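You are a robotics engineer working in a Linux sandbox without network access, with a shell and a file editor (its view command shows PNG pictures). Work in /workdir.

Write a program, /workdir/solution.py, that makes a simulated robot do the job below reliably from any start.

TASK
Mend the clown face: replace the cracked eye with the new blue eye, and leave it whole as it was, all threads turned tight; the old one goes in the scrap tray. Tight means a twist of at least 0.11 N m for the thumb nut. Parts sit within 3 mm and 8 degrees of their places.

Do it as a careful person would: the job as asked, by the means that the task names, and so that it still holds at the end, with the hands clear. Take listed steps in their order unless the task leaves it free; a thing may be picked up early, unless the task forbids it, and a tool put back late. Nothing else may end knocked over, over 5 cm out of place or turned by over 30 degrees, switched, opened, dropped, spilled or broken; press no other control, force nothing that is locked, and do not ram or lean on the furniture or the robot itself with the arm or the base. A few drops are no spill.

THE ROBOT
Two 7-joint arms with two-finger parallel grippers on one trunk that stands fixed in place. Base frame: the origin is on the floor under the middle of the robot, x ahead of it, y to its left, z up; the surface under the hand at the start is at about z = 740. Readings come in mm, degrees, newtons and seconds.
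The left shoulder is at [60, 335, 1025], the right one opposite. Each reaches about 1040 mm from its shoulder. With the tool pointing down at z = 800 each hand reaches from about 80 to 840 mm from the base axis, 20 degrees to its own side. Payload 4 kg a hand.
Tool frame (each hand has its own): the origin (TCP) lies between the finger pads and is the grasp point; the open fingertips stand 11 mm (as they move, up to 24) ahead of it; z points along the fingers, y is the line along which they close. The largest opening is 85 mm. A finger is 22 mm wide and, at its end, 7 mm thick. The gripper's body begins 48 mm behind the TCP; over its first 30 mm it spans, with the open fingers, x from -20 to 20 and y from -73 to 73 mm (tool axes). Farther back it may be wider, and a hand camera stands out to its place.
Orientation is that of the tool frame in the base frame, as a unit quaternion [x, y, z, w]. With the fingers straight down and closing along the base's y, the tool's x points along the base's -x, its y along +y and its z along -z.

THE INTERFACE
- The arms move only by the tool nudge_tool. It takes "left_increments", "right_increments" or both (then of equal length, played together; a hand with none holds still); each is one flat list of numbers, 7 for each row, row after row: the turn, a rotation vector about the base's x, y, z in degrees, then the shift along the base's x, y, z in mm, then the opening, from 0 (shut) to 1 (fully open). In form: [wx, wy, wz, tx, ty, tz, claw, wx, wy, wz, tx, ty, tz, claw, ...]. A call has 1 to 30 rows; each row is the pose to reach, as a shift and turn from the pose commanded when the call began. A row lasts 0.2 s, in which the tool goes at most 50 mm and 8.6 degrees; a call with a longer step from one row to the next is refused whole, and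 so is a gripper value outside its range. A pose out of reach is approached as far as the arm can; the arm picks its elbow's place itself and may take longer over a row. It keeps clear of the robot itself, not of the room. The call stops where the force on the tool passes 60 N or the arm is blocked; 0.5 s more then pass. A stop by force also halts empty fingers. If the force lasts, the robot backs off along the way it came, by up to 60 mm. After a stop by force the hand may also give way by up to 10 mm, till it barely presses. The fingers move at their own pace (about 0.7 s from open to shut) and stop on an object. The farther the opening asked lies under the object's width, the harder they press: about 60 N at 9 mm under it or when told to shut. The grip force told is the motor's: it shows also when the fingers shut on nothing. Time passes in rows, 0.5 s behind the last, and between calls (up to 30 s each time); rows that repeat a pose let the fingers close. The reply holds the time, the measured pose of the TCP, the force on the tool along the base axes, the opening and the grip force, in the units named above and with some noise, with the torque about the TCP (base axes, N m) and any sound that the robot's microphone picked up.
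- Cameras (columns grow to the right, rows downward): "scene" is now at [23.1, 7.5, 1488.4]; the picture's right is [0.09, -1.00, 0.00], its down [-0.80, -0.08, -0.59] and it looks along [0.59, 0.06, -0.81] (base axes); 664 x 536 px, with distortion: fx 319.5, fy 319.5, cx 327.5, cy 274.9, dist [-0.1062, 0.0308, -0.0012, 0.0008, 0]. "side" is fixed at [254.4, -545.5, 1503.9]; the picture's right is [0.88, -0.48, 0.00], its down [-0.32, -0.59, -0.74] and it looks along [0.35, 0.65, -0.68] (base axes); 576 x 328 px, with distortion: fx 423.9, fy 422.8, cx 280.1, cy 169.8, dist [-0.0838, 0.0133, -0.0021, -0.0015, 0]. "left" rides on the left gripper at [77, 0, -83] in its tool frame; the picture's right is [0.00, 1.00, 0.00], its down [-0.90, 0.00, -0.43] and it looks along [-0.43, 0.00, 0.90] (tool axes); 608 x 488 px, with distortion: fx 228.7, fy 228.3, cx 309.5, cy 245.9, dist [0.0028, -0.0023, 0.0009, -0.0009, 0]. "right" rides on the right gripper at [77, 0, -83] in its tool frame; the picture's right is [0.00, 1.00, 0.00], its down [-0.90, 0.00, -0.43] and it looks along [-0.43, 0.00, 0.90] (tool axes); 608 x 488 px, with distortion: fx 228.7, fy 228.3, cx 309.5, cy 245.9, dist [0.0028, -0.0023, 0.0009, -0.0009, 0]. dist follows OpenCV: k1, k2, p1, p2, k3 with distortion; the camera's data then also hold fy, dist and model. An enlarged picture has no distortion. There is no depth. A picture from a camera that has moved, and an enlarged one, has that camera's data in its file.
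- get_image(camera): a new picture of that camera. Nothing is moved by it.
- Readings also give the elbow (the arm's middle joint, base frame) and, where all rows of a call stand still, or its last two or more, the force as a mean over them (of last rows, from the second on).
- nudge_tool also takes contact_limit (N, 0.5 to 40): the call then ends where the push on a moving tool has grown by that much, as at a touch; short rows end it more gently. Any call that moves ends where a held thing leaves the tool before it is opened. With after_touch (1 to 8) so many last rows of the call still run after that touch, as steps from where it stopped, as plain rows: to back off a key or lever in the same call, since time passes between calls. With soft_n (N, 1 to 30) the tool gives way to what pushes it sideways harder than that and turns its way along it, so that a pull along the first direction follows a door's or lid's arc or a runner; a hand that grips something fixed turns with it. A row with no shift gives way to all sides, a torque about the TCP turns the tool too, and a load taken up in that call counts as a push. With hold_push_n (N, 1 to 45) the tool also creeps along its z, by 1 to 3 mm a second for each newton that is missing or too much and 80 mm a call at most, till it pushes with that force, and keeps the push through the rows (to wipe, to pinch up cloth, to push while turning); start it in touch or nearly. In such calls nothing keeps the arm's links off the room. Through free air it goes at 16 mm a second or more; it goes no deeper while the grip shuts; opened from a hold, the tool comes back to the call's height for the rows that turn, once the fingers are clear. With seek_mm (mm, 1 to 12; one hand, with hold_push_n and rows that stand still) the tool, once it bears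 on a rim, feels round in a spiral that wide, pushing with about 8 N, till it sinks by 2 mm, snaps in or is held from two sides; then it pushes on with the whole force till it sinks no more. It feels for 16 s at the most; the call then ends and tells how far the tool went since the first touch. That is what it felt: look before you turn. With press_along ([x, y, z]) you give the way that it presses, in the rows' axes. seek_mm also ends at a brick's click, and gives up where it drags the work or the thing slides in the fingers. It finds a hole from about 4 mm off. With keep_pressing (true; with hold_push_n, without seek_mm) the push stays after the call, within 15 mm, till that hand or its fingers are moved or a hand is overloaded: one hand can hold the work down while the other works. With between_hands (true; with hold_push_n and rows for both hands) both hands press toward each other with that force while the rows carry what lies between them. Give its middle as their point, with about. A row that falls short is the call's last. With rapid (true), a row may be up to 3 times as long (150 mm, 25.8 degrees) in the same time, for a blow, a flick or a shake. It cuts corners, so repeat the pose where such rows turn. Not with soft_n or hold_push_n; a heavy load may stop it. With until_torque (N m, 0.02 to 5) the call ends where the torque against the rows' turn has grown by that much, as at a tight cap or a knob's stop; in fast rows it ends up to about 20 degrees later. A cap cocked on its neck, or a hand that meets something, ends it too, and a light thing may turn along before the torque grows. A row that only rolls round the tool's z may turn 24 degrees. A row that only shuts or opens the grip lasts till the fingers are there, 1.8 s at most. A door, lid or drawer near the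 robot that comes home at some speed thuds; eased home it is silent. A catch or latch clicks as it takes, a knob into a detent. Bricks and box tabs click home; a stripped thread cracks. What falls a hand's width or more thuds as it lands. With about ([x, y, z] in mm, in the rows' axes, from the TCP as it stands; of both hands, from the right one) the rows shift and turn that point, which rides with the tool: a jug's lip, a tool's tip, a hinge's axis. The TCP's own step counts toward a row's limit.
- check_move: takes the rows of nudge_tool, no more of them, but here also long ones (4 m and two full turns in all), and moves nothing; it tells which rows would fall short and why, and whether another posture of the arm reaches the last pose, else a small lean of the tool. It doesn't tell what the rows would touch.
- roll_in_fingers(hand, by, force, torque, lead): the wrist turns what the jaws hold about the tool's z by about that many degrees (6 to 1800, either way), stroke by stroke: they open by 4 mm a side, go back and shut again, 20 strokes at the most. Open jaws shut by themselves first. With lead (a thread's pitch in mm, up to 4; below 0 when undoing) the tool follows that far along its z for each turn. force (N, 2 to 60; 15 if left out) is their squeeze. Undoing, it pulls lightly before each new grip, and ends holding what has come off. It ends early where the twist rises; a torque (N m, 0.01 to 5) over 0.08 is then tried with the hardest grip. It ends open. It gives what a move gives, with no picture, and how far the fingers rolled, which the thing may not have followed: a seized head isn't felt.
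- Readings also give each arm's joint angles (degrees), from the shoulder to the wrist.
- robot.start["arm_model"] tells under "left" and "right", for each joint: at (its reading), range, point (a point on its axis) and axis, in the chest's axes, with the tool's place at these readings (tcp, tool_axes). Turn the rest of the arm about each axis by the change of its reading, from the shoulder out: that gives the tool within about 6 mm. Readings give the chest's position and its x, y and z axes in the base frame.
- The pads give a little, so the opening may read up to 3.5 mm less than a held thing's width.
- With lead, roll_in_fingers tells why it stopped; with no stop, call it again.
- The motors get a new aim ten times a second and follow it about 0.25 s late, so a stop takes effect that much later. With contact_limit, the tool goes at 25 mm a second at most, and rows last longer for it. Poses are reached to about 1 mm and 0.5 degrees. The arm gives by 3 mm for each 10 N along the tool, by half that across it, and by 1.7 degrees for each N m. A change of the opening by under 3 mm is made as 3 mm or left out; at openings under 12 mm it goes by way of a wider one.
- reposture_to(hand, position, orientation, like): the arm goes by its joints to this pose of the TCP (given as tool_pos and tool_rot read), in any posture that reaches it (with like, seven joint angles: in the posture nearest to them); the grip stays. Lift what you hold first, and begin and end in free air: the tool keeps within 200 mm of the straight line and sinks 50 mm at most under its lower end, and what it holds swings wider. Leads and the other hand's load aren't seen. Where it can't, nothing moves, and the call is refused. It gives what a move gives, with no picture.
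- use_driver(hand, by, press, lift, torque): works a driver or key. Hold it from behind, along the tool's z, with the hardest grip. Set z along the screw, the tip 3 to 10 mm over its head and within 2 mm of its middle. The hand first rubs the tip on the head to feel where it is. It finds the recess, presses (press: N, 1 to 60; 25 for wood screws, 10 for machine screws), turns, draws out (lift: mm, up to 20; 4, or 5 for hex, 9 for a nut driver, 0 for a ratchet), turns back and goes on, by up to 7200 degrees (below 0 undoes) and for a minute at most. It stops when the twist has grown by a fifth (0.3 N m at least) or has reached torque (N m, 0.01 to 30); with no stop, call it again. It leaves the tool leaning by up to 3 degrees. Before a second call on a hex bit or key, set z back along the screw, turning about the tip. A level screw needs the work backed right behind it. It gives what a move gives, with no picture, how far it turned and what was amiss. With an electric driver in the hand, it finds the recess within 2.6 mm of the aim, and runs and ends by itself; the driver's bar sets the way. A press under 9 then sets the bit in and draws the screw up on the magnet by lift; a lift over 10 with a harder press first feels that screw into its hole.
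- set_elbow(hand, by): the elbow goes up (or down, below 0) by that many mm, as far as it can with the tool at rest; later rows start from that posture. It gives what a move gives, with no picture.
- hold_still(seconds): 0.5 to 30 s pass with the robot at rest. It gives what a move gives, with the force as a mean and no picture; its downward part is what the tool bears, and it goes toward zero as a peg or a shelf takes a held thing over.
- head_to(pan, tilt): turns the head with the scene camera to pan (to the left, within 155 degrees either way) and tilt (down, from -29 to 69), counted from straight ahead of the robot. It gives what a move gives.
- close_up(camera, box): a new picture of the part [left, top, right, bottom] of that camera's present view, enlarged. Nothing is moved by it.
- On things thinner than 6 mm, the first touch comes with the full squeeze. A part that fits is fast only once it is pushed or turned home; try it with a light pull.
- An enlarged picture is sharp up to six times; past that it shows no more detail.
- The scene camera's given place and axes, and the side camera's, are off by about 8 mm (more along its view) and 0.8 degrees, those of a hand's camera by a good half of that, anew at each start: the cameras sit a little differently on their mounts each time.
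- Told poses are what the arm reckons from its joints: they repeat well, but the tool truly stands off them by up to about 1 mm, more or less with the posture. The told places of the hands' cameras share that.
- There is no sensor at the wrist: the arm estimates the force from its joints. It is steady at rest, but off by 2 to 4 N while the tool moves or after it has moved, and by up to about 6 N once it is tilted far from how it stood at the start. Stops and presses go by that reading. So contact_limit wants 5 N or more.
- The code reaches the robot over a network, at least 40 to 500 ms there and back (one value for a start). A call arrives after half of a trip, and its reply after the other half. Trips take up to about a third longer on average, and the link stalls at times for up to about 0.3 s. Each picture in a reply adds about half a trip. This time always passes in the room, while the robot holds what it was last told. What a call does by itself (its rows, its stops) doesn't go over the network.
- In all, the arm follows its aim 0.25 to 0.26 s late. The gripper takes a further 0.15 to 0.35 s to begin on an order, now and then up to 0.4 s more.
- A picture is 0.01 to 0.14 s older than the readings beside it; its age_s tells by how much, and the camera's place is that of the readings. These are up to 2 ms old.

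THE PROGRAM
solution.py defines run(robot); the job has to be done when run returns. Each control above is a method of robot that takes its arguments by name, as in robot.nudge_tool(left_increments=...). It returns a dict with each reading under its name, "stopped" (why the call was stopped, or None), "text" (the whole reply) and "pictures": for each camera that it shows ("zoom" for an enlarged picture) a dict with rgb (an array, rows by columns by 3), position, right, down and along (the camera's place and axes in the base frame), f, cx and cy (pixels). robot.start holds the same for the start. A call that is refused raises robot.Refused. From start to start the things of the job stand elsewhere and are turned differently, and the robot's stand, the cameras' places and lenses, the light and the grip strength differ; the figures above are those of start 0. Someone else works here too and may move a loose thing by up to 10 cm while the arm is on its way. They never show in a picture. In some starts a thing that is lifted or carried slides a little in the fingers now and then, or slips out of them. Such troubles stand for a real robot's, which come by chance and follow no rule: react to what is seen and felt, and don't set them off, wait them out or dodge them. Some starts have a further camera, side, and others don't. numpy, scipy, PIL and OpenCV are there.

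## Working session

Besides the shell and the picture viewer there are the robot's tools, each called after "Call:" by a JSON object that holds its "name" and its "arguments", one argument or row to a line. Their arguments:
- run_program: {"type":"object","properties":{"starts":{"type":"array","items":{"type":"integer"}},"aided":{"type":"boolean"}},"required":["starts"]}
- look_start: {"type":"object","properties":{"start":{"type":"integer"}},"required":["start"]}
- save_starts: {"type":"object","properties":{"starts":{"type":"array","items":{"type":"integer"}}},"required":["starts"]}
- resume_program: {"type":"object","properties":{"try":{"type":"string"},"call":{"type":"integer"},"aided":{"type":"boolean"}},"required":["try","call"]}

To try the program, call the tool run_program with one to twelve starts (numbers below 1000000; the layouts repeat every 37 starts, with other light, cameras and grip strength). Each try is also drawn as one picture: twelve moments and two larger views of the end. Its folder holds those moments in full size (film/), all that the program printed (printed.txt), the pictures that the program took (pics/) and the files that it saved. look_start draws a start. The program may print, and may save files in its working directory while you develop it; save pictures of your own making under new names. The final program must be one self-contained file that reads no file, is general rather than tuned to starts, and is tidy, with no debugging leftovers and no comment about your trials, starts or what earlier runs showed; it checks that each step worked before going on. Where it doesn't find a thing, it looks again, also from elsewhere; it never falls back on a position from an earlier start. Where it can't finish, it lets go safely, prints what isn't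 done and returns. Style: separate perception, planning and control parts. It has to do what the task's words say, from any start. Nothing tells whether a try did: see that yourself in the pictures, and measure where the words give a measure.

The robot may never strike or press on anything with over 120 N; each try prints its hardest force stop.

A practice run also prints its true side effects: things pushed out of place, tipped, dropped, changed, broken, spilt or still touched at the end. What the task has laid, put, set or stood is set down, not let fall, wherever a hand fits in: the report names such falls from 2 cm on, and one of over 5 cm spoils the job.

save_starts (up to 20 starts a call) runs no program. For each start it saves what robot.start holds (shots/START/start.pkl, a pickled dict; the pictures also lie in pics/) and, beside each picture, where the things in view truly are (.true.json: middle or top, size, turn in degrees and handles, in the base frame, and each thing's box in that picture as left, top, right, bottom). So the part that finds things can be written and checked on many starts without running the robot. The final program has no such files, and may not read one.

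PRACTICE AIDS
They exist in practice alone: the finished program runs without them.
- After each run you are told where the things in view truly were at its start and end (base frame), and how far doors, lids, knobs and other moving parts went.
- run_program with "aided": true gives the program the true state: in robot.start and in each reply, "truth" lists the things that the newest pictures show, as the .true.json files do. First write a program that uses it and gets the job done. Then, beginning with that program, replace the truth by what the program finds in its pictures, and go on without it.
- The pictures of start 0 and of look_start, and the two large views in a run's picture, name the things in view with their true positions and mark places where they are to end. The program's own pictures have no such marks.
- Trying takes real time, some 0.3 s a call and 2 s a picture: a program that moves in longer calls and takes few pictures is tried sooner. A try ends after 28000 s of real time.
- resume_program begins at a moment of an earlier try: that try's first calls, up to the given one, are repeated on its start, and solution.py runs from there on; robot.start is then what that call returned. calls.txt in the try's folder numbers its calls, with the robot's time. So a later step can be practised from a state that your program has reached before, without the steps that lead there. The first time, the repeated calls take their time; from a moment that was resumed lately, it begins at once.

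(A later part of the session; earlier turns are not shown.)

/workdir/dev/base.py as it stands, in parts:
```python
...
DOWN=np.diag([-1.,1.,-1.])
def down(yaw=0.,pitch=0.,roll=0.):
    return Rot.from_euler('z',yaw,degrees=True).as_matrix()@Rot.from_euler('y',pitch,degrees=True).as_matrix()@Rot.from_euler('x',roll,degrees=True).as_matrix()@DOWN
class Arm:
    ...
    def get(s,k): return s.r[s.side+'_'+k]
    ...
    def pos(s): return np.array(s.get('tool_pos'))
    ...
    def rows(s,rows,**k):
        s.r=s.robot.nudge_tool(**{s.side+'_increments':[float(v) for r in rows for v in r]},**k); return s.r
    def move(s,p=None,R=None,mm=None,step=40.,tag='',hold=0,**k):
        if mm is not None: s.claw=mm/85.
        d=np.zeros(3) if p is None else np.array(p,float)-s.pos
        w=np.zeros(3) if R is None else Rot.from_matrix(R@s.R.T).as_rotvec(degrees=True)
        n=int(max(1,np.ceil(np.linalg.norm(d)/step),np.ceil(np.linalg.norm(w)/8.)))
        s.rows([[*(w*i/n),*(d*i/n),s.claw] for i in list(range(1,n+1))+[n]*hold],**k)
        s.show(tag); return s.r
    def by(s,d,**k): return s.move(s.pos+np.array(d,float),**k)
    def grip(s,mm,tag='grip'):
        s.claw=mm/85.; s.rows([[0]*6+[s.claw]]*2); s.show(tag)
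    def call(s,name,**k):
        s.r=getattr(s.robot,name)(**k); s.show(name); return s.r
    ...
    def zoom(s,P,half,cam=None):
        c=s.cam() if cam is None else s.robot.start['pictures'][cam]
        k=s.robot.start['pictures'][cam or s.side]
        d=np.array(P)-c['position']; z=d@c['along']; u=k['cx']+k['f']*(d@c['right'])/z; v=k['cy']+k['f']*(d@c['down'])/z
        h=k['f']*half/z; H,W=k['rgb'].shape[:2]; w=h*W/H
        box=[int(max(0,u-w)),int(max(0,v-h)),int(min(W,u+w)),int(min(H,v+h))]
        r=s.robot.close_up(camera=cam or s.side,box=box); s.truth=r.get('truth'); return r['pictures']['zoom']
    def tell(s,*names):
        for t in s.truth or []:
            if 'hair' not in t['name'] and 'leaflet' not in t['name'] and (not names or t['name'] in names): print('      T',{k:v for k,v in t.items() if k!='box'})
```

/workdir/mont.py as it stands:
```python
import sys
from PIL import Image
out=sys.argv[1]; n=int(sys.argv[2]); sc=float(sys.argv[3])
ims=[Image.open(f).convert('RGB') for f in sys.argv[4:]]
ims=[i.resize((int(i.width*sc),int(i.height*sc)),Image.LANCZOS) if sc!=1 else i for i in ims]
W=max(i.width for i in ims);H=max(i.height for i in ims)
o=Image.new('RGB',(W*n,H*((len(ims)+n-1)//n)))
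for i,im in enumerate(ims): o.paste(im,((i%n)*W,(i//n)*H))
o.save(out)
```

```bash
cd /workdir; cat > dev/x.py <<'E'
def run(robot):
    a=Arm(robot,'right'); l=Arm(robot,'left')
    l.move([450,330,1050])
    H=np.array([605.,-65,0])
    a.move([597,-65,900],down(),mm=32)
    a.move([597,-65,865],down())
    a.move([597,-65,851],down(),contact_limit=6)
    a.zoom(H+[-8,0,835],40)
    a.grip(0)
    a.zoom(H+[-8,0,835],40)
    a.zoom(H+[0,0,820],60,'side')
    for i in range(8):
        a.by([0,0,1.5],hold=2,tag='pull')
    a.zoom(H+[0,0,820],60,'side')
    a.by([0,0,50])
    a.zoom(H+[0,0,830],80,'side'); a.tell()
    a.move([480,-200,880])
    a.move([480,-200,810])
    a.move([480,-200,790],contact_limit=5,step=4)
    a.zoom([480,-200,760],60,'scene'); a.tell('face plate')
    a.grip(35)
    a.by([0,0,100])
    a.move([600,-65,900],down())
    a.zoom(H+[0,0,800],50); a.tell()
    a.move([670,-65,900],down())
    a.zoom(H+[0,0,800],50)
    a.move([600,-165,900],down())
    a.zoom(H+[0,0,800],50)
    a.move([520,-65,860],down())
    a.zoom(H+[0,0,800],50)
    a.move([450,-265,1000],down())
    a.zoom(H+[0,0,800],50,'side')
    a.zoom(H+[0,0,800],50,'scene'); a.tell()
E
cat dev/base.py dev/x.py > solution.py
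```

```text
(no output)
```

Call:
{"name": "run_program", "arguments": {
  "starts": [0],
  "aided": true
}}

```text
start 0: the program ran to its end; ended at 38 s after 36 calls; force stops 0; side effects: none; picture: runs/004_start0/film.png
truly, at the start (base frame, mm): blue eye middle [614.0, -47.0, 804.0], turned -90.0 degrees; blue eye middle [492.0, 14.0, 757.0], turned 76.0 degrees; face plate middle [605.0, -65.0, 818.0], turned -90.0 degrees; cracked eye middle [614.0, -83.0, 804.0], turned -90.0 degrees; mend scrap top [593.0, 78.0, 744.0], turned -128.0 degrees; pinned hair strip middle [541.0, 254.0, 756.0], turned 0.0 degrees; pinned hair strip middle [485.0, 254.0, 756.0], turned 0.0 degrees; pinned hair strip middle [597.0, 254.0, 756.0], turned 0.0 degrees; scrap tray middle [593.0, 78.0, 751.0], turned -128.0 degrees; pinned hair strip middle [653.0, 254.0, 756.0], turned 0.0 degrees; pinned hair strip middle [709.0, 254.0, 756.0], turned 0.0 degrees; pinned hair strip middle [765.0, 254.0, 756.0], turned 0.0 degrees; leaflet middle [843.0, -70.0, 873.0], turned -84.0 degrees
truly, at the end (base frame, mm): blue eye middle [614.0, -47.0, 804.0], turned -90.0 degrees; blue eye middle [492.0, 14.0, 757.0], turned 76.0 degrees; eye clamp middle [602.0, -65.0, 798.0], turned -90.0 degrees; thumb nut middle [584.0, -65.0, 807.0], turned -90.0 degrees; face plate middle [490.0, -201.0, 766.0], turned -90.0 degrees; cracked eye middle [614.0, -83.0, 804.0], turned -90.0 degrees; mend scrap top [593.0, 78.0, 744.0], turned -128.0 degrees; pinned hair strip middle [485.0, 254.0, 756.0], turned 0.0 degrees; pinned hair strip middle [541.0, 254.0, 756.0], turned 0.0 degrees; pinned hair strip middle [597.0, 254.0, 756.0], turned 0.0 degrees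; pinned hair strip middle [653.0, 254.0, 756.0], turned 0.0 degrees; pinned hair strip middle [709.0, 254.0, 756.0], turned 0.0 degrees; purple doll t-shirt middle [633.0, -552.0, 761.0], its own corners (two of the hem, then the upper outer ends) [[572.0, -631.0, 742.0], [622.0, -616.0, 762.0], [727.0, -631.0, 743.0], [596.0, -459.0, 741.0]], the middle of its top edge [720.0, -581.0, 748.0], 26% lying open; scrap tray middle [593.0, 78.0, 751.0], turned -128.0 degrees; pinned hair strip middle [765.0, 254.0, 756.0], turned 0.0 degrees
0, 813.0]}
      T {'name': 'face plate', 'centre': [490.0, -201.0, 766.0], 'size': [84.0, 94.0, 52.0], 'yaw': -90.0, 'tilt': 0, 'foot_top_z': [740.0, 792.0]}
      T {'name': 'cracked eye', 'centre': [614.0, -83.0, 804.0], 'size': [24.0, 24.0, 35.0], 'yaw': -90.0, 'tilt': 0, 'foot_top_z': [787.0, 822.0]}
      T {'name': 'mend scrap', 'top': [593.0, 78.0, 744.0], 'size': [79.0, 64.0], 'yaw': -128.0}
      T {'name': 'scrap tray', 'centre': [593.0, 78.0, 751.0], 'size': [85.0, 70.0, 22.0], 'yaw': -128.0, 'tilt': 0, 'foot_top_z': [740.0, 762.0]}
[31.5]  p=[669.6 -65.3 900. ] e=[0.1 0.3 0.3] F=[1.4, 0.9, -0.6] T=[-0.06, 0.28, -0.05] open=35.3 g=0.1 stop=None
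[33.3]  p=[ 599.5 -165.5  900.5] e=[ 0.1 -0.6 -0.1] F=[0.8, 0.3, 0.2] T=[0.08, 0.08, -0.12] open=35.3 g=0.1 stop=None
[34.9]  p=[520.8 -64.  858.9] e=[-0.2 -0.  -0.1] F=[-0.2, -0.4, -0.8] T=[0.2, -0.06, 0.07] open=35.3 g=0.0 stop=None
[37.3]  p=[ 449.  -265.8 1000.6] e=[-0.   0.1 -0.1] F=[1.8, 0.3, -0.7] T=[0.13, 0.1, -0.04] open=35.3 g=0.0 stop=None
      T {'name': 'blue eye', 'centre': [614.0, -47.0, 804.0], 'size': [24.0, 24.0, 35.0], 'yaw': -90.0, 'tilt': 0, 'foot_top_z': [787.0, 822.0]}
      T {'name': 'blue eye', 'centre': [492.0, 14.0, 757.0], 'size': [24.0, 24.0, 35.0], 'yaw': 76.0, 'tilt': 0, 'foot_top_z': [740.0, 775.0]}
      T {'name': 'eye clamp', 'centre': [602.0, -65.0, 798.0], 'size': [64.0, 53.0, 9.0], 'yaw': -90.0, 'tilt': 0, 'foot_top_z': [793.0, 802.0]}
      T {'name': 'thumb nut', 'centre': [584.0, -65.0, 807.0], 'size': [19.0, 19.0, 11.0], 'yaw': -90.0, 'tilt': 0, 'foot_top_z': [802.0, 813.0]}
      T {'name': 'face plate', 'centre': [490.0, -201.0, 766.0], 'size': [84.0, 94.0, 52.0], 'yaw': -90.0, 'tilt': 0, 'foot_top_z': [740.0, 792.0]}
      T {'name': 'cracked eye', 'centre': [614.0, -83.0, 804.0], 'size': [24.0, 24.0, 35.0], 'yaw': -90.0, 'tilt': 0, 'foot_top_z': [787.0, 822.0]}
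      T {'name': 'mend scrap', 'top': [593.0, 78.0, 744.0], 'size': [79.0, 64.0], 'yaw': -128.0}
      T {'name': 'purple doll t-shirt', 'centre': [633.0, -552.0, 761.0], 'corners': [[583.0, -459.0, 750.0], [561.0, -640.0, 754.0], [738.0, -628.0, 744.0], [661.0, -474.0, 767.0]], 'top_z': 802.0, 'own_corners': [[572.0, -631.0, 742.0], [622.0, -616.0, 762.0], [727.0, -631.0, 743.0], [596.0, -459.0, 741.0]], 'lies_open': 0.26, 'neck': [720.0, -581.0, 748.0]}
      T {'name': 'scrap tray', 'centre': [593.0, 78.0, 751.0], 'size': [85.0, 70.0, 22.0], 'yaw': -128.0, 'tilt': 0, 'foot_top_z': [740.0, 762.0]}
```

```bash
cd /workdir; grep -v "  T {" runs/004_start0/printed.txt | cut -c1-170; python3 mont.py m0.png 3 1 $(ls runs/004_start0/pics/*.png | tail -n +5)
```

```text
[1.8]  p=[ 449.9  330.  1049.9] e=[ 0.1 -0.1 -0. ] F=[1.7, 0.4, 0.5] T=[-0.05, 0.26, -0.11] open=85.3 g=0.2 stop=None
[4.9]  p=[596.8 -65.4 901. ] e=[-0.1 -0.1  0. ] F=[-0.1, 0.4, 1.0] T=[0.05, 0.03, -0.15] open=32.0 g=0.1 stop=None
[6.5]  p=[597.7 -64.4 863.7] e=[0.2 0.1 0. ] F=[-0.7, 0.4, -1.3] T=[0.15, -0.09, 0.04] open=32.0 g=0.0 stop=None
[7.7]  p=[596.7 -64.8 851.6] e=[-0.2  0.   0. ] F=[0.2, 0.9, 0.0] T=[-0.02, -0.05, -0.04] open=32.0 g=0.0 stop=None
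[9.3] grip p=[596.5 -64.8 851.3] e=[-0.3  0.   0.1] F=[-0.4, 0.6, -0.1] T=[0.03, -0.1, -0.03] open=18.7 g=60.0 stop=None
[11.1] pull p=[596.5 -64.8 851.3] e=[-0.2  0.   0.1] F=[0.7, 1.3, -5.1] T=[0.0, -0.08, -0.03] open=18.7 g=59.6 stop=None
[12.3] pull p=[596.5 -64.8 851.3] e=[-0.2  0.   0.1] F=[0.4, 1.2, -8.5] T=[0.01, -0.08, -0.02] open=18.7 g=60.0 stop=None
[13.6] pull p=[596.5 -64.8 851.3] e=[-0.2  0.   0.1] F=[0.7, 1.3, -13.5] T=[0.05, -0.1, -0.02] open=18.7 g=59.3 stop=None
[14.8] pull p=[596.5 -64.8 851.3] e=[-0.2  0.1  0.1] F=[1.0, 1.5, -15.2] T=[0.01, -0.1, -0.02] open=18.7 g=59.6 stop=None
[16.0] pull p=[596.5 -64.8 851.3] e=[-0.2  0.1  0.1] F=[1.9, 1.8, -18.6] T=[0.05, -0.17, -0.01] open=18.7 g=59.2 stop=None
[17.2] pull p=[596.5 -64.8 851.3] e=[-0.2  0.1  0.1] F=[2.5, 2.1, -20.0] T=[0.03, -0.17, -0.01] open=18.7 g=60.0 stop=None
[18.5] pull p=[596.5 -64.8 851.3] e=[-0.2  0.2  0.1] F=[2.8, 2.3, -21.6] T=[0.05, -0.18, -0.02] open=18.7 g=59.9 stop=None
[19.9] pull p=[596.7 -64.7 863.8] e=[-0.2  0.   0.1] F=[-0.1, 0.3, -0.3] T=[0.23, -0.01, -0.03] open=18.7 g=59.6 stop=None
     > heard: pop
[21.1]  p=[596.5 -64.6 913.1] e=[-0.3  0.   0.1] F=[0.2, -0.5, -1.6] T=[0.17, -0.09, -0.05] open=18.7 g=59.8 stop=None
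[22.9]  p=[ 479.2 -200.3  880.4] e=[-0.2 -0.1  0.1] F=[-0.2, 1.1, -0.4] T=[-0.09, -0.04, -0.14] open=18.7 g=59.8 stop=None
[23.9]  p=[ 480.6 -199.6  809.6] e=[-0.3 -0.1  0.1] F=[-0.1, -1.1, -1.2] T=[0.3, 0.01, 0.0] open=18.7 g=59.2 stop=None
[25.5]  p=[ 480.7 -199.6  799.2] e=[-0.2  0.   0.1] F=[-1.2, -1.4, 0.0] T=[0.33, -0.17, -0.01] open=18.7 g=59.6 stop=stopped in row 5 (right hand): the force on the tool 
     > stopped in row 5 (right hand): the force on the tool changed by as much as was asked; the commanded pose now lies on the row's line, as far along as the tool got
[27.1] grip p=[ 480.8 -200.6  799.2] e=[-0.2  0.   0.1] F=[-0.4, -1.4, -0.4] T=[0.3, -0.06, 0.0] open=35.3 g=0.1 stop=None
[28.5]  p=[ 480.2 -201.   899.4] e=[-0.2 -0.1  0.1] F=[-0.8, -0.2, -1.1] T=[0.12, -0.05, -0.08] open=35.3 g=0.0 stop=None
[30.3]  p=[600.6 -64.1 899.9] e=[-0.   0.2 -0.3] F=[0.7, -1.0, 0.4] T=[0.13, 0.1, 0.02] open=35.3 g=0.0 stop=None
[31.5]  p=[669.6 -65.3 900. ] e=[0.1 0.3 0.3] F=[1.4, 0.9, -0.6] T=[-0.06, 0.28, -0.05] open=35.3 g=0.1 stop=None
[33.3]  p=[ 599.5 -165.5  900.5] e=[ 0.1 -0.6 -0.1] F=[0.8, 0.3, 0.2] T=[0.08, 0.08, -0.12] open=35.3 g=0.1 stop=None
[34.9]  p=[520.8 -64.  858.9] e=[-0.2 -0.  -0.1] F=[-0.2, -0.4, -0.8] T=[0.2, -0.06, 0.07] open=35.3 g=0.0 stop=None
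[37.3]  p=[ 449.  -265.8 1000.6] e=[-0.   0.1 -0.1] F=[1.8, 0.3, -0.7] T=[0.13, 0.1, -0.04] open=35.3 g=0.0 stop=None
```

View /workdir/m0.png

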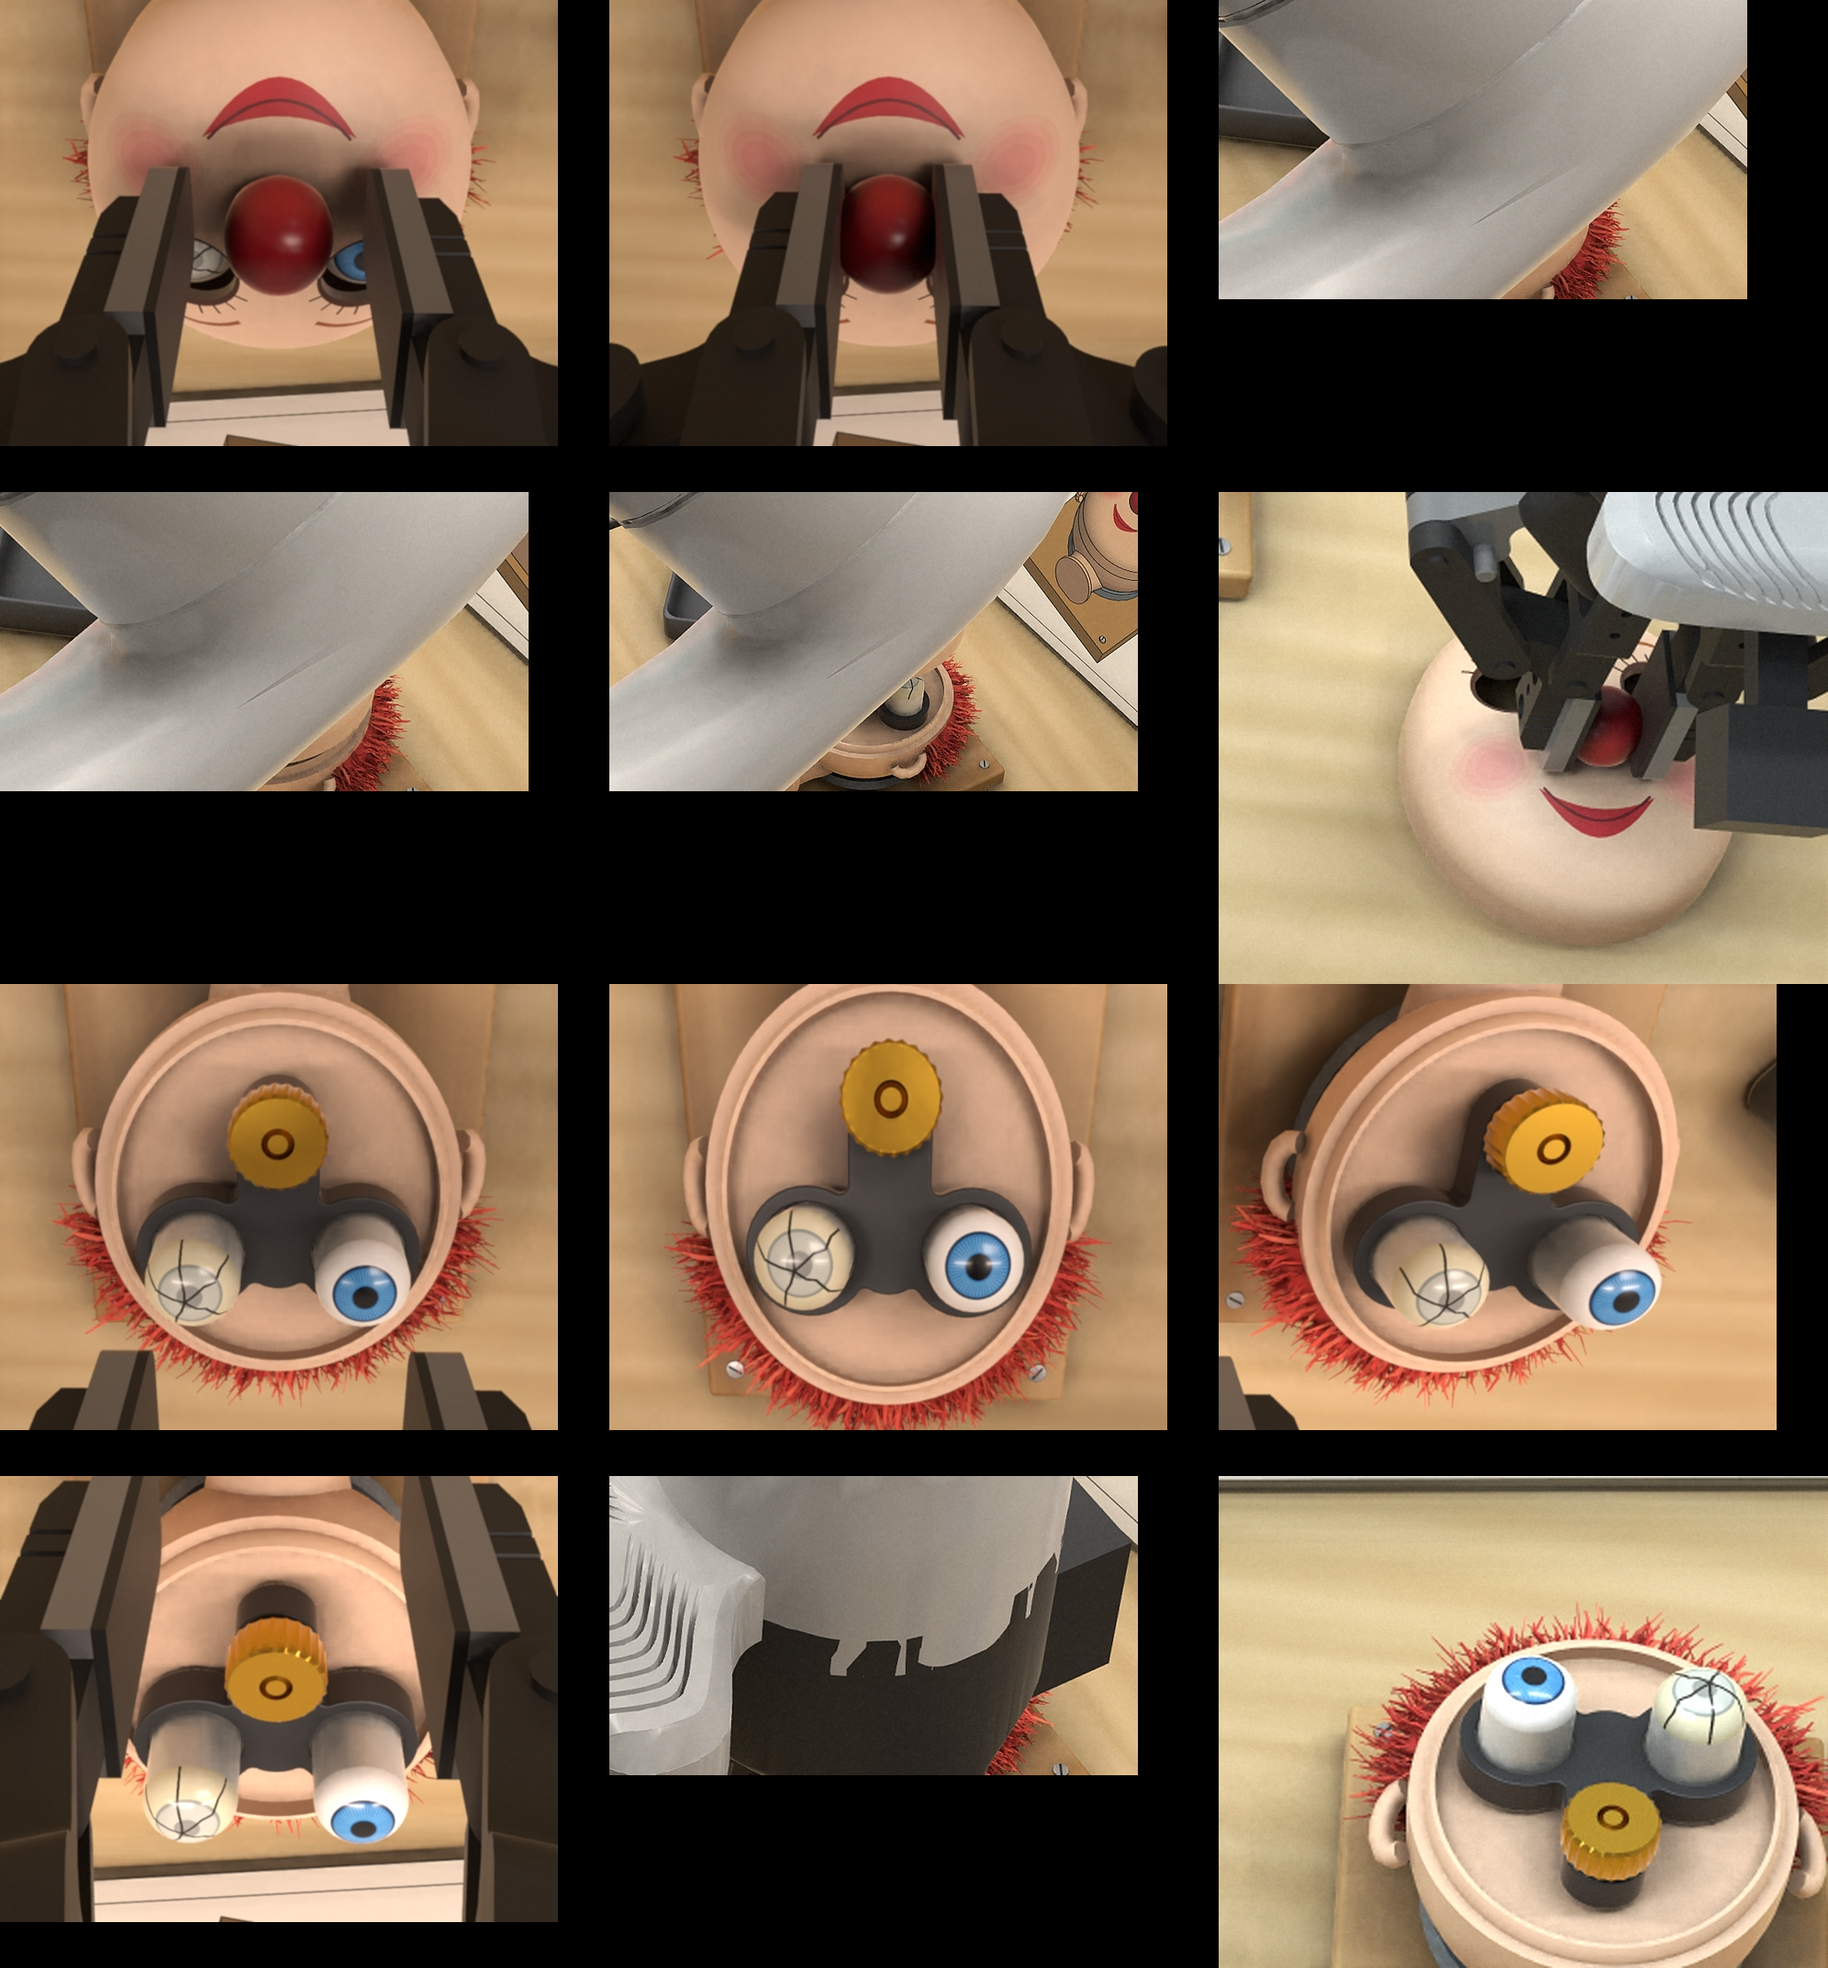

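```bash
cd /workdir; tail -14 runs/004_start0/calls.txt; cat > dev/x.py <<'E'
def run(robot):
    a=Arm(robot,'right')
    robot.start['pictures']={'right':dict(cx=309.5,cy=245.9,f=228.7,rgb=np.zeros((488,608,3)))}
    N=np.array([584.,-65,807])
    a.move([584,-65,850],down(),mm=28)
    a.move([584,-65,850],down(),mm=28)
    a.move([584,-65,827.5],down(),contact_limit=6)
    a.zoom(N,30)
    for i in range(6):
        r=a.call('roll_in_fingers',hand='right',by=-360,force=30,lead=-1.0)
        a.zoom(N,30); a.tell('thumb nut')
        if a.get('opening')<21: break
    a.by([0,0,20])
    a.zoom(N,30); a.tell('thumb nut')
E
cat dev/base.py dev/x.py > solution.py
```

```text
23 25.6 s close_up
24 27.1 s nudge_tool
25 28.5 s nudge_tool
26 30.3 s nudge_tool
27 30.4 s close_up
28 31.5 s nudge_tool
29 31.6 s close_up
30 33.3 s nudge_tool
31 33.4 s close_up
32 34.9 s nudge_tool
33 35.0 s close_up
34 37.3 s nudge_tool
35 37.4 s close_up
36 37.6 s close_up
```

Call:
{"name": "resume_program", "arguments": {
  "try": "004_start0",
  "call": 26,
  "aided": true
}}

```text
start 0: the program ran to its end; ended at 76 s after 8 calls; force stops 0; side effects: none; picture: runs/005_start0/film.png
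truly, at the start (base frame, mm): blue eye middle [614.0, -47.0, 804.0], turned -90.0 degrees; blue eye middle [492.0, 14.0, 757.0], turned 76.0 degrees; face plate middle [605.0, -65.0, 818.0], turned -90.0 degrees; cracked eye middle [614.0, -83.0, 804.0], turned -90.0 degrees; mend scrap top [593.0, 78.0, 744.0], turned -128.0 degrees; pinned hair strip middle [541.0, 254.0, 756.0], turned 0.0 degrees; pinned hair strip middle [485.0, 254.0, 756.0], turned 0.0 degrees; pinned hair strip middle [597.0, 254.0, 756.0], turned 0.0 degrees; scrap tray middle [593.0, 78.0, 751.0], turned -128.0 degrees; pinned hair strip middle [653.0, 254.0, 756.0], turned 0.0 degrees; pinned hair strip middle [709.0, 254.0, 756.0], turned 0.0 degrees; pinned hair strip middle [765.0, 254.0, 756.0], turned 0.0 degrees; leaflet middle [843.0, -70.0, 873.0], turned -84.0 degrees
truly, at the end (base frame, mm): blue eye middle [614.0, -47.0, 804.0], turned -108.0 degrees; blue eye middle [492.0, 14.0, 757.0], turned 76.0 degrees; eye clamp middle [602.0, -65.0, 798.0], turned -90.0 degrees; thumb nut middle [584.0, -65.0, 808.0], turned -46.0 degrees; face plate middle [490.0, -201.0, 766.0], turned -90.0 degrees; cracked eye middle [615.0, -82.0, 804.0], turned -84.0 degrees; mend scrap top [593.0, 78.0, 744.0], turned -128.0 degrees; scrap tray middle [593.0, 78.0, 751.0], turned -128.0 degrees; leaflet middle [843.0, -70.0, 873.0], turned -84.0 degrees; pinned hair strip middle [485.0, 254.0, 756.0], turned 0.0 degrees; pinned hair strip middle [541.0, 254.0, 756.0], turned 0.0 degrees; pinned hair strip middle [597.0, 254.0, 756.0], turned 0.0 degrees; pinned hair strip middle [653.0, 254.0, 756.0], turned 0.0 degrees; pinned hair strip middle [709.0, 254.0, 756.0], turned 0.0 degrees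; pinned hair strip middle [765.0, 254.0, 756.0], turned 0.0 degrees
[31.8]  p=[584.  -65.4 849.8] e=[-0.1 -0.2  0.3] F=[1.0, 0.7, -0.4] T=[0.07, 0.15, 0.07] open=28.1 g=0.0 stop=None
[32.6]  p=[584.5 -64.8 850.4] e=[ 0.3  0.3 -0.3] F=[1.3, 0.4, 0.2] T=[0.1, 0.12, 0.01] open=28.1 g=0.1 stop=None
[34.2]  p=[582.9 -65.5 826.2] e=[-0.1  0.   0.2] F=[-0.3, -0.8, -1.3] T=[0.34, -0.2, 0.04] open=28.1 g=0.2 stop=None
[74.2] roll_in_fingers p=[596.6 -86.6 843.8] e=[   2.7    1.1 -141.4] F=[-1.0, -0.4, -1.6] T=[0.27, -0.27, 0.06] open=0.0 g=47.3 stop=the grip shut on nothing
     > fingers rolled: -40.0
     > strokes: 1
     > stopped: the grip shut on nothing
      T {'name': 'thumb nut', 'centre': [584.0, -65.0, 808.0], 'size': [19.0, 19.0, 11.0], 'yaw': -46.0, 'tilt': 0, 'foot_top_z': [802.0, 813.0]}
[75.7]  p=[596.2 -86.7 863.7] e=[   2.7    1.1 -141.4] F=[0.3, 1.2, -0.8] T=[-0.12, 0.03, -0.07] open=28.1 g=0.1 stop=None
      T {'name': 'thumb nut', 'centre': [584.0, -65.0, 808.0], 'size': [19.0, 19.0, 11.0], 'yaw': -46.0, 'tilt': 0, 'foot_top_z': [802.0, 813.0]}
```

View /workdir/runs/005_start0/film.png

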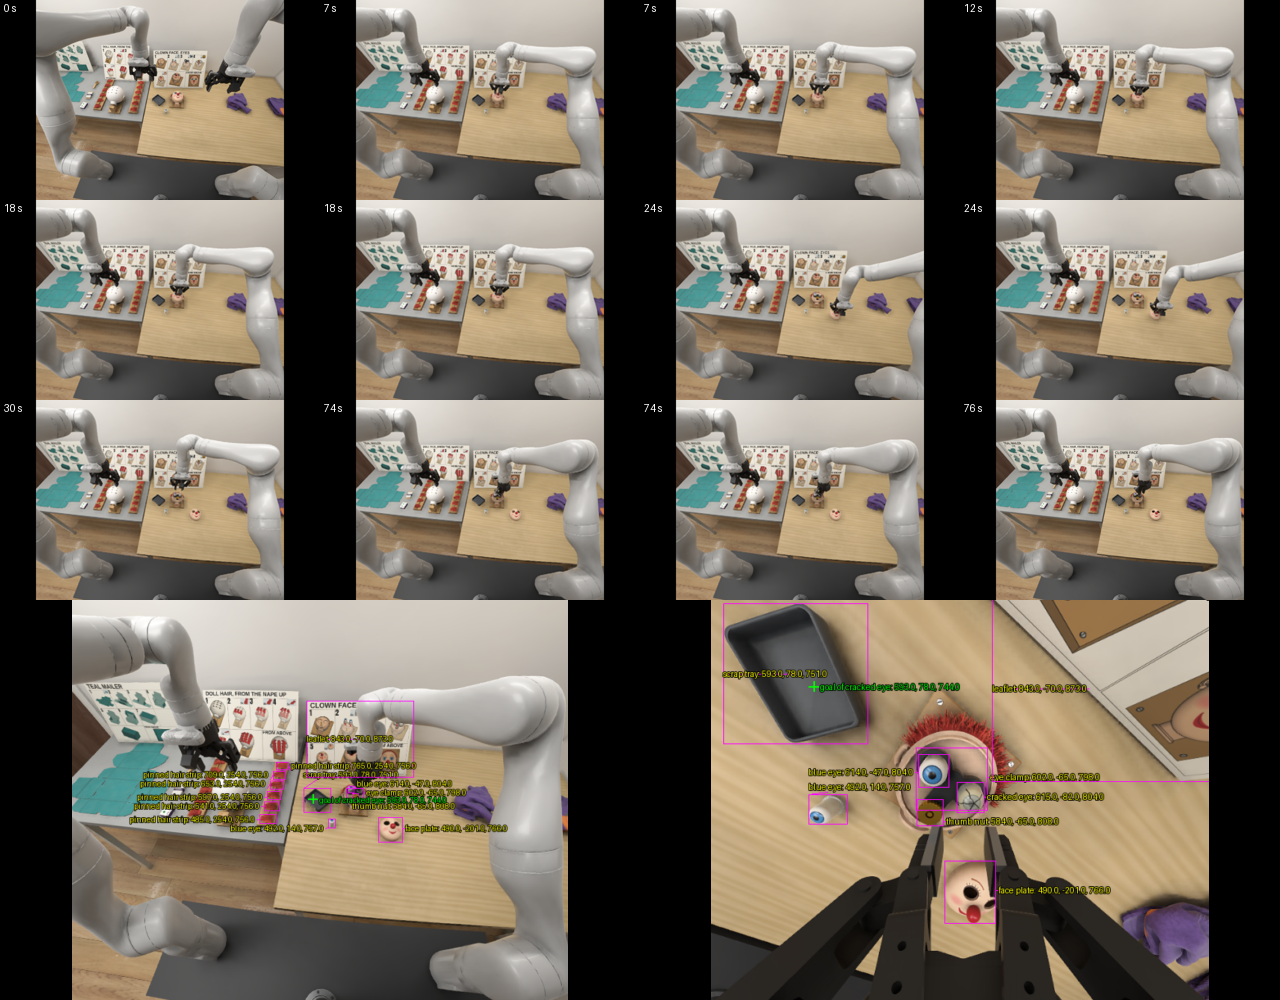

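```bash
cd /workdir; ls runs/005_start0/film runs/005_start0/pics; cat runs/005_start0/calls.txt | tail -10; cat runs/005_start0/printed.txt | head -5
```

```text
runs/005_start0/film:
00_0s.png
01_7s.png
02_7s.png
03_12s.png
04_18s.png
05_18s.png
06_24s.png
07_24s.png
08_30s.png
09_74s.png
10_74s.png
11_76s.png

runs/005_start0/pics:
036_zoom.json
036_zoom.png
039_zoom.json
039_zoom.png
041_zoom.json
041_zoom.png
25 28.5 s nudge_tool
26 30.3 s nudge_tool
27 31.8 s nudge_tool
28 32.6 s nudge_tool
29 34.2 s nudge_tool
30 34.3 s close_up
31 74.2 s roll_in_fingers
32 74.3 s close_up
33 75.7 s nudge_tool
34 75.8 s close_up
[31.8]  p=[584.  -65.4 849.8] e=[-0.1 -0.2  0.3] F=[1.0, 0.7, -0.4] T=[0.07, 0.15, 0.07] open=28.1 g=0.0 stop=None
[32.6]  p=[584.5 -64.8 850.4] e=[ 0.3  0.3 -0.3] F=[1.3, 0.4, 0.2] T=[0.1, 0.12, 0.01] open=28.1 g=0.1 stop=None
[34.2]  p=[582.9 -65.5 826.2] e=[-0.1  0.   0.2] F=[-0.3, -0.8, -1.3] T=[0.34, -0.2, 0.04] open=28.1 g=0.2 stop=None
[74.2] roll_in_fingers p=[596.6 -86.6 843.8] e=[   2.7    1.1 -141.4] F=[-1.0, -0.4, -1.6] T=[0.27, -0.27, 0.06] open=0.0 g=47.3 stop=the grip shut on nothing
     > fingers rolled: -40.0
```

```bash
cd /workdir; cat > dev/x.py <<'E'
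def run(robot):
    a=Arm(robot,'right')
    C=np.array([23.1,7.5,1488.4]); P=np.array([420.,-60,1150])
    d=(P-C)/np.linalg.norm(P-C)
    x=-d; y=np.cross([0,0,1],d); y/=np.linalg.norm(y); z=np.cross(x,y)
    R=np.array([x,y,z]).T
    a.move(P,R,mm=24); a.move(P,R)
    print(R)
    a.zoom(P,50,'scene')
    a.grip(85); a.zoom(P,75,'scene'); a.grip(24)
    a.move(P,R@Rot.from_euler('z',-90,degrees=True).as_matrix())
    a.zoom(P,50,'scene')
    a.zoom(P-80*z,130,'scene')
E
cat dev/base.py dev/x.py > solution.py
```

```text
(no output)
```

Call:
{"name": "run_program", "arguments": {
  "starts": [0],
  "aided": true
}}

```text
start 0: the program ran to its end; ended at 9 s after 9 calls; force stops 0; side effects: none; picture: runs/006_start0/film.png
truly, at the start (base frame, mm): blue eye middle [614.0, -47.0, 804.0], turned -90.0 degrees; blue eye middle [492.0, 14.0, 757.0], turned 76.0 degrees; face plate middle [605.0, -65.0, 818.0], turned -90.0 degrees; cracked eye middle [614.0, -83.0, 804.0], turned -90.0 degrees; mend scrap top [593.0, 78.0, 744.0], turned -128.0 degrees; pinned hair strip middle [541.0, 254.0, 756.0], turned 0.0 degrees; pinned hair strip middle [485.0, 254.0, 756.0], turned 0.0 degrees; pinned hair strip middle [597.0, 254.0, 756.0], turned 0.0 degrees; scrap tray middle [593.0, 78.0, 751.0], turned -128.0 degrees; pinned hair strip middle [653.0, 254.0, 756.0], turned 0.0 degrees; pinned hair strip middle [709.0, 254.0, 756.0], turned 0.0 degrees; pinned hair strip middle [765.0, 254.0, 756.0], turned 0.0 degrees; leaflet middle [843.0, -70.0, 873.0], turned -84.0 degrees
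truly, at the end (base frame, mm): blue eye middle [614.0, -47.0, 804.0], turned -90.0 degrees; blue eye middle [492.0, 14.0, 757.0], turned 76.0 degrees; face plate middle [605.0, -65.0, 818.0], turned -90.0 degrees; cracked eye middle [614.0, -83.0, 804.0], turned -90.0 degrees; mend scrap top [593.0, 78.0, 744.0], turned -128.0 degrees; pinned hair strip middle [541.0, 254.0, 756.0], turned 0.0 degrees; pinned hair strip middle [485.0, 254.0, 756.0], turned 0.0 degrees; pinned hair strip middle [597.0, 254.0, 756.0], turned 0.0 degrees; scrap tray middle [593.0, 78.0, 751.0], turned -128.0 degrees; pinned hair strip middle [653.0, 254.0, 756.0], turned 0.0 degrees; pinned hair strip middle [709.0, 254.0, 756.0], turned 0.0 degrees; pinned hair strip middle [765.0, 254.0, 756.0], turned 0.0 degrees; leaflet middle [843.0, -70.0, 873.0], turned -84.0 degrees
[1.9]  p=[ 415.4 -108.9 1136.5] e=[ 0.7 27.4 -6.4] F=[-0.5, -1.1, -2.4] T=[0.48, 0.02, -0.11] open=24.5 g=0.0 stop=None
     > right hand out of reach, approached as far as the arm can: row 5 (row 5: joint 6 at its end (1 is at the shoulder); short by 24.0 mm and 6.0 degrees)
[3.2]  p=[ 414.8 -107.1 1137.6] e=[ 1.  28.  -6.2] F=[-1.3, -0.5, -1.8] T=[0.32, -0.17, -0.05] open=24.5 g=0.2 stop=None
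     > right hand out of reach, approached as far as the arm can: row 1 (row 1: joint 6 at its end (1 is at the shoulder); short by 24.0 mm and 6.0 degrees)
[[-0.75466582  0.16766067 -0.63432594]
 [ 0.12834453  0.98584476  0.10787856]
 [ 0.6434339  -0.         -0.76550168]]
[5.2] grip p=[ 415.3 -107.1 1137.9] e=[ 1.1 27.9 -6.2] F=[-1.0, -0.1, -1.4] T=[0.28, -0.02, -0.1] open=85.3 g=0.1 stop=None
[7.2] grip p=[ 415.3 -107.1 1137.9] e=[ 1.  27.9 -6.4] F=[-0.6, 0.1, -1.3] T=[0.27, 0.03, -0.08] open=24.1 g=0.0 stop=None
[8.5]  p=[ 417.2  -98.1 1141.7] e=[13.2 26.9 13.9] F=[-0.4, -0.8, -2.3] T=[0.3, -0.02, -0.05] open=24.1 g=0.1 stop=None
     > right hand out of reach, approached as far as the arm can: row 3 (row 3: joint 6 at its end (1 is at the shoulder); short by 4.0 mm and 6.0 degrees)
```

```bash
cd /workdir; python3 mont.py m0.png 2 1 $(ls runs/006_start0/pics/*zoom.png | head -3) runs/005_start0/pics/036_zoom.png; cat $(ls runs/006_start0/pics/*zoom.json | head -1)
```

```text
{"position": [23.1, 7.5, 1488.4], "right": [0.0941, -0.9956, 0.0], "down": [-0.8041, -0.076, -0.5896], "along": [0.587, 0.0555, -0.8077], "f": 2614.3, "cx": -217.5, "cy": 877.9, "age_s": 0.022}
```

View /workdir/m0.png

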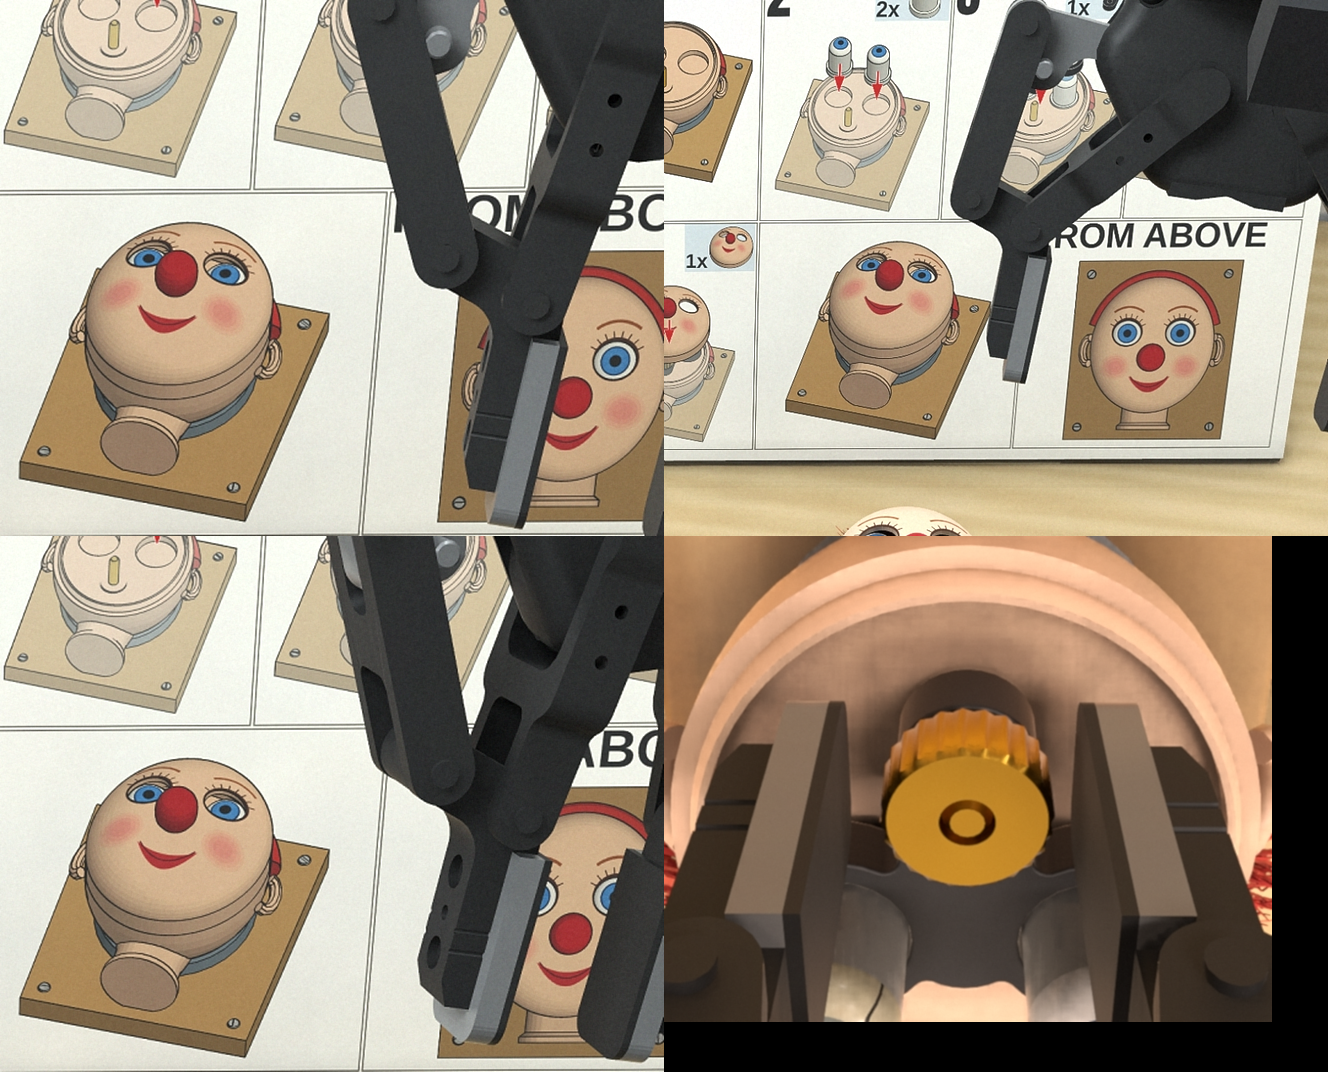

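```bash
cd /workdir
cat > dev/x.py <<'E'
def run(robot):
    a=Arm(robot,'right')
    cmd=a.pos.copy()
    def go(p,n=1,hold=0,tag=''):
        nonlocal cmd
        d=np.array(p,float)-cmd; n=max(n,int(np.ceil(np.linalg.norm(d)/40)))
        a.rows([[0,0,0,*(d*i/n),.3] for i in list(range(1,n+1))+[n]*hold]); cmd=np.array(p,float)
        print(tag,round(a.r['time'],1),d.round(1),'err',(a.pos-cmd).round(1),Rot.from_matrix(a.R@DOWN).as_euler('xyz',degrees=True).round(1),a.get('ft_force'))
    P=np.array([584.,-65,870])
    go(P); go(P,hold=3); go(P,hold=8)
    for ax in range(3):
        e=np.eye(3)[ax]
        for k in (.5,1,1.5,2,1.5,1,.5,0,-3,0): go(P+e*k)
    for k in range(3):
        go(P+[0,0,40]); go(P); go(P+[0,0,40]); go(P,n=6); go(P+[-50,-50,40]); go(P,n=6,hold=3)
E
cat dev/base.py dev/x.py > solution.py
```

```text
(no output)
```

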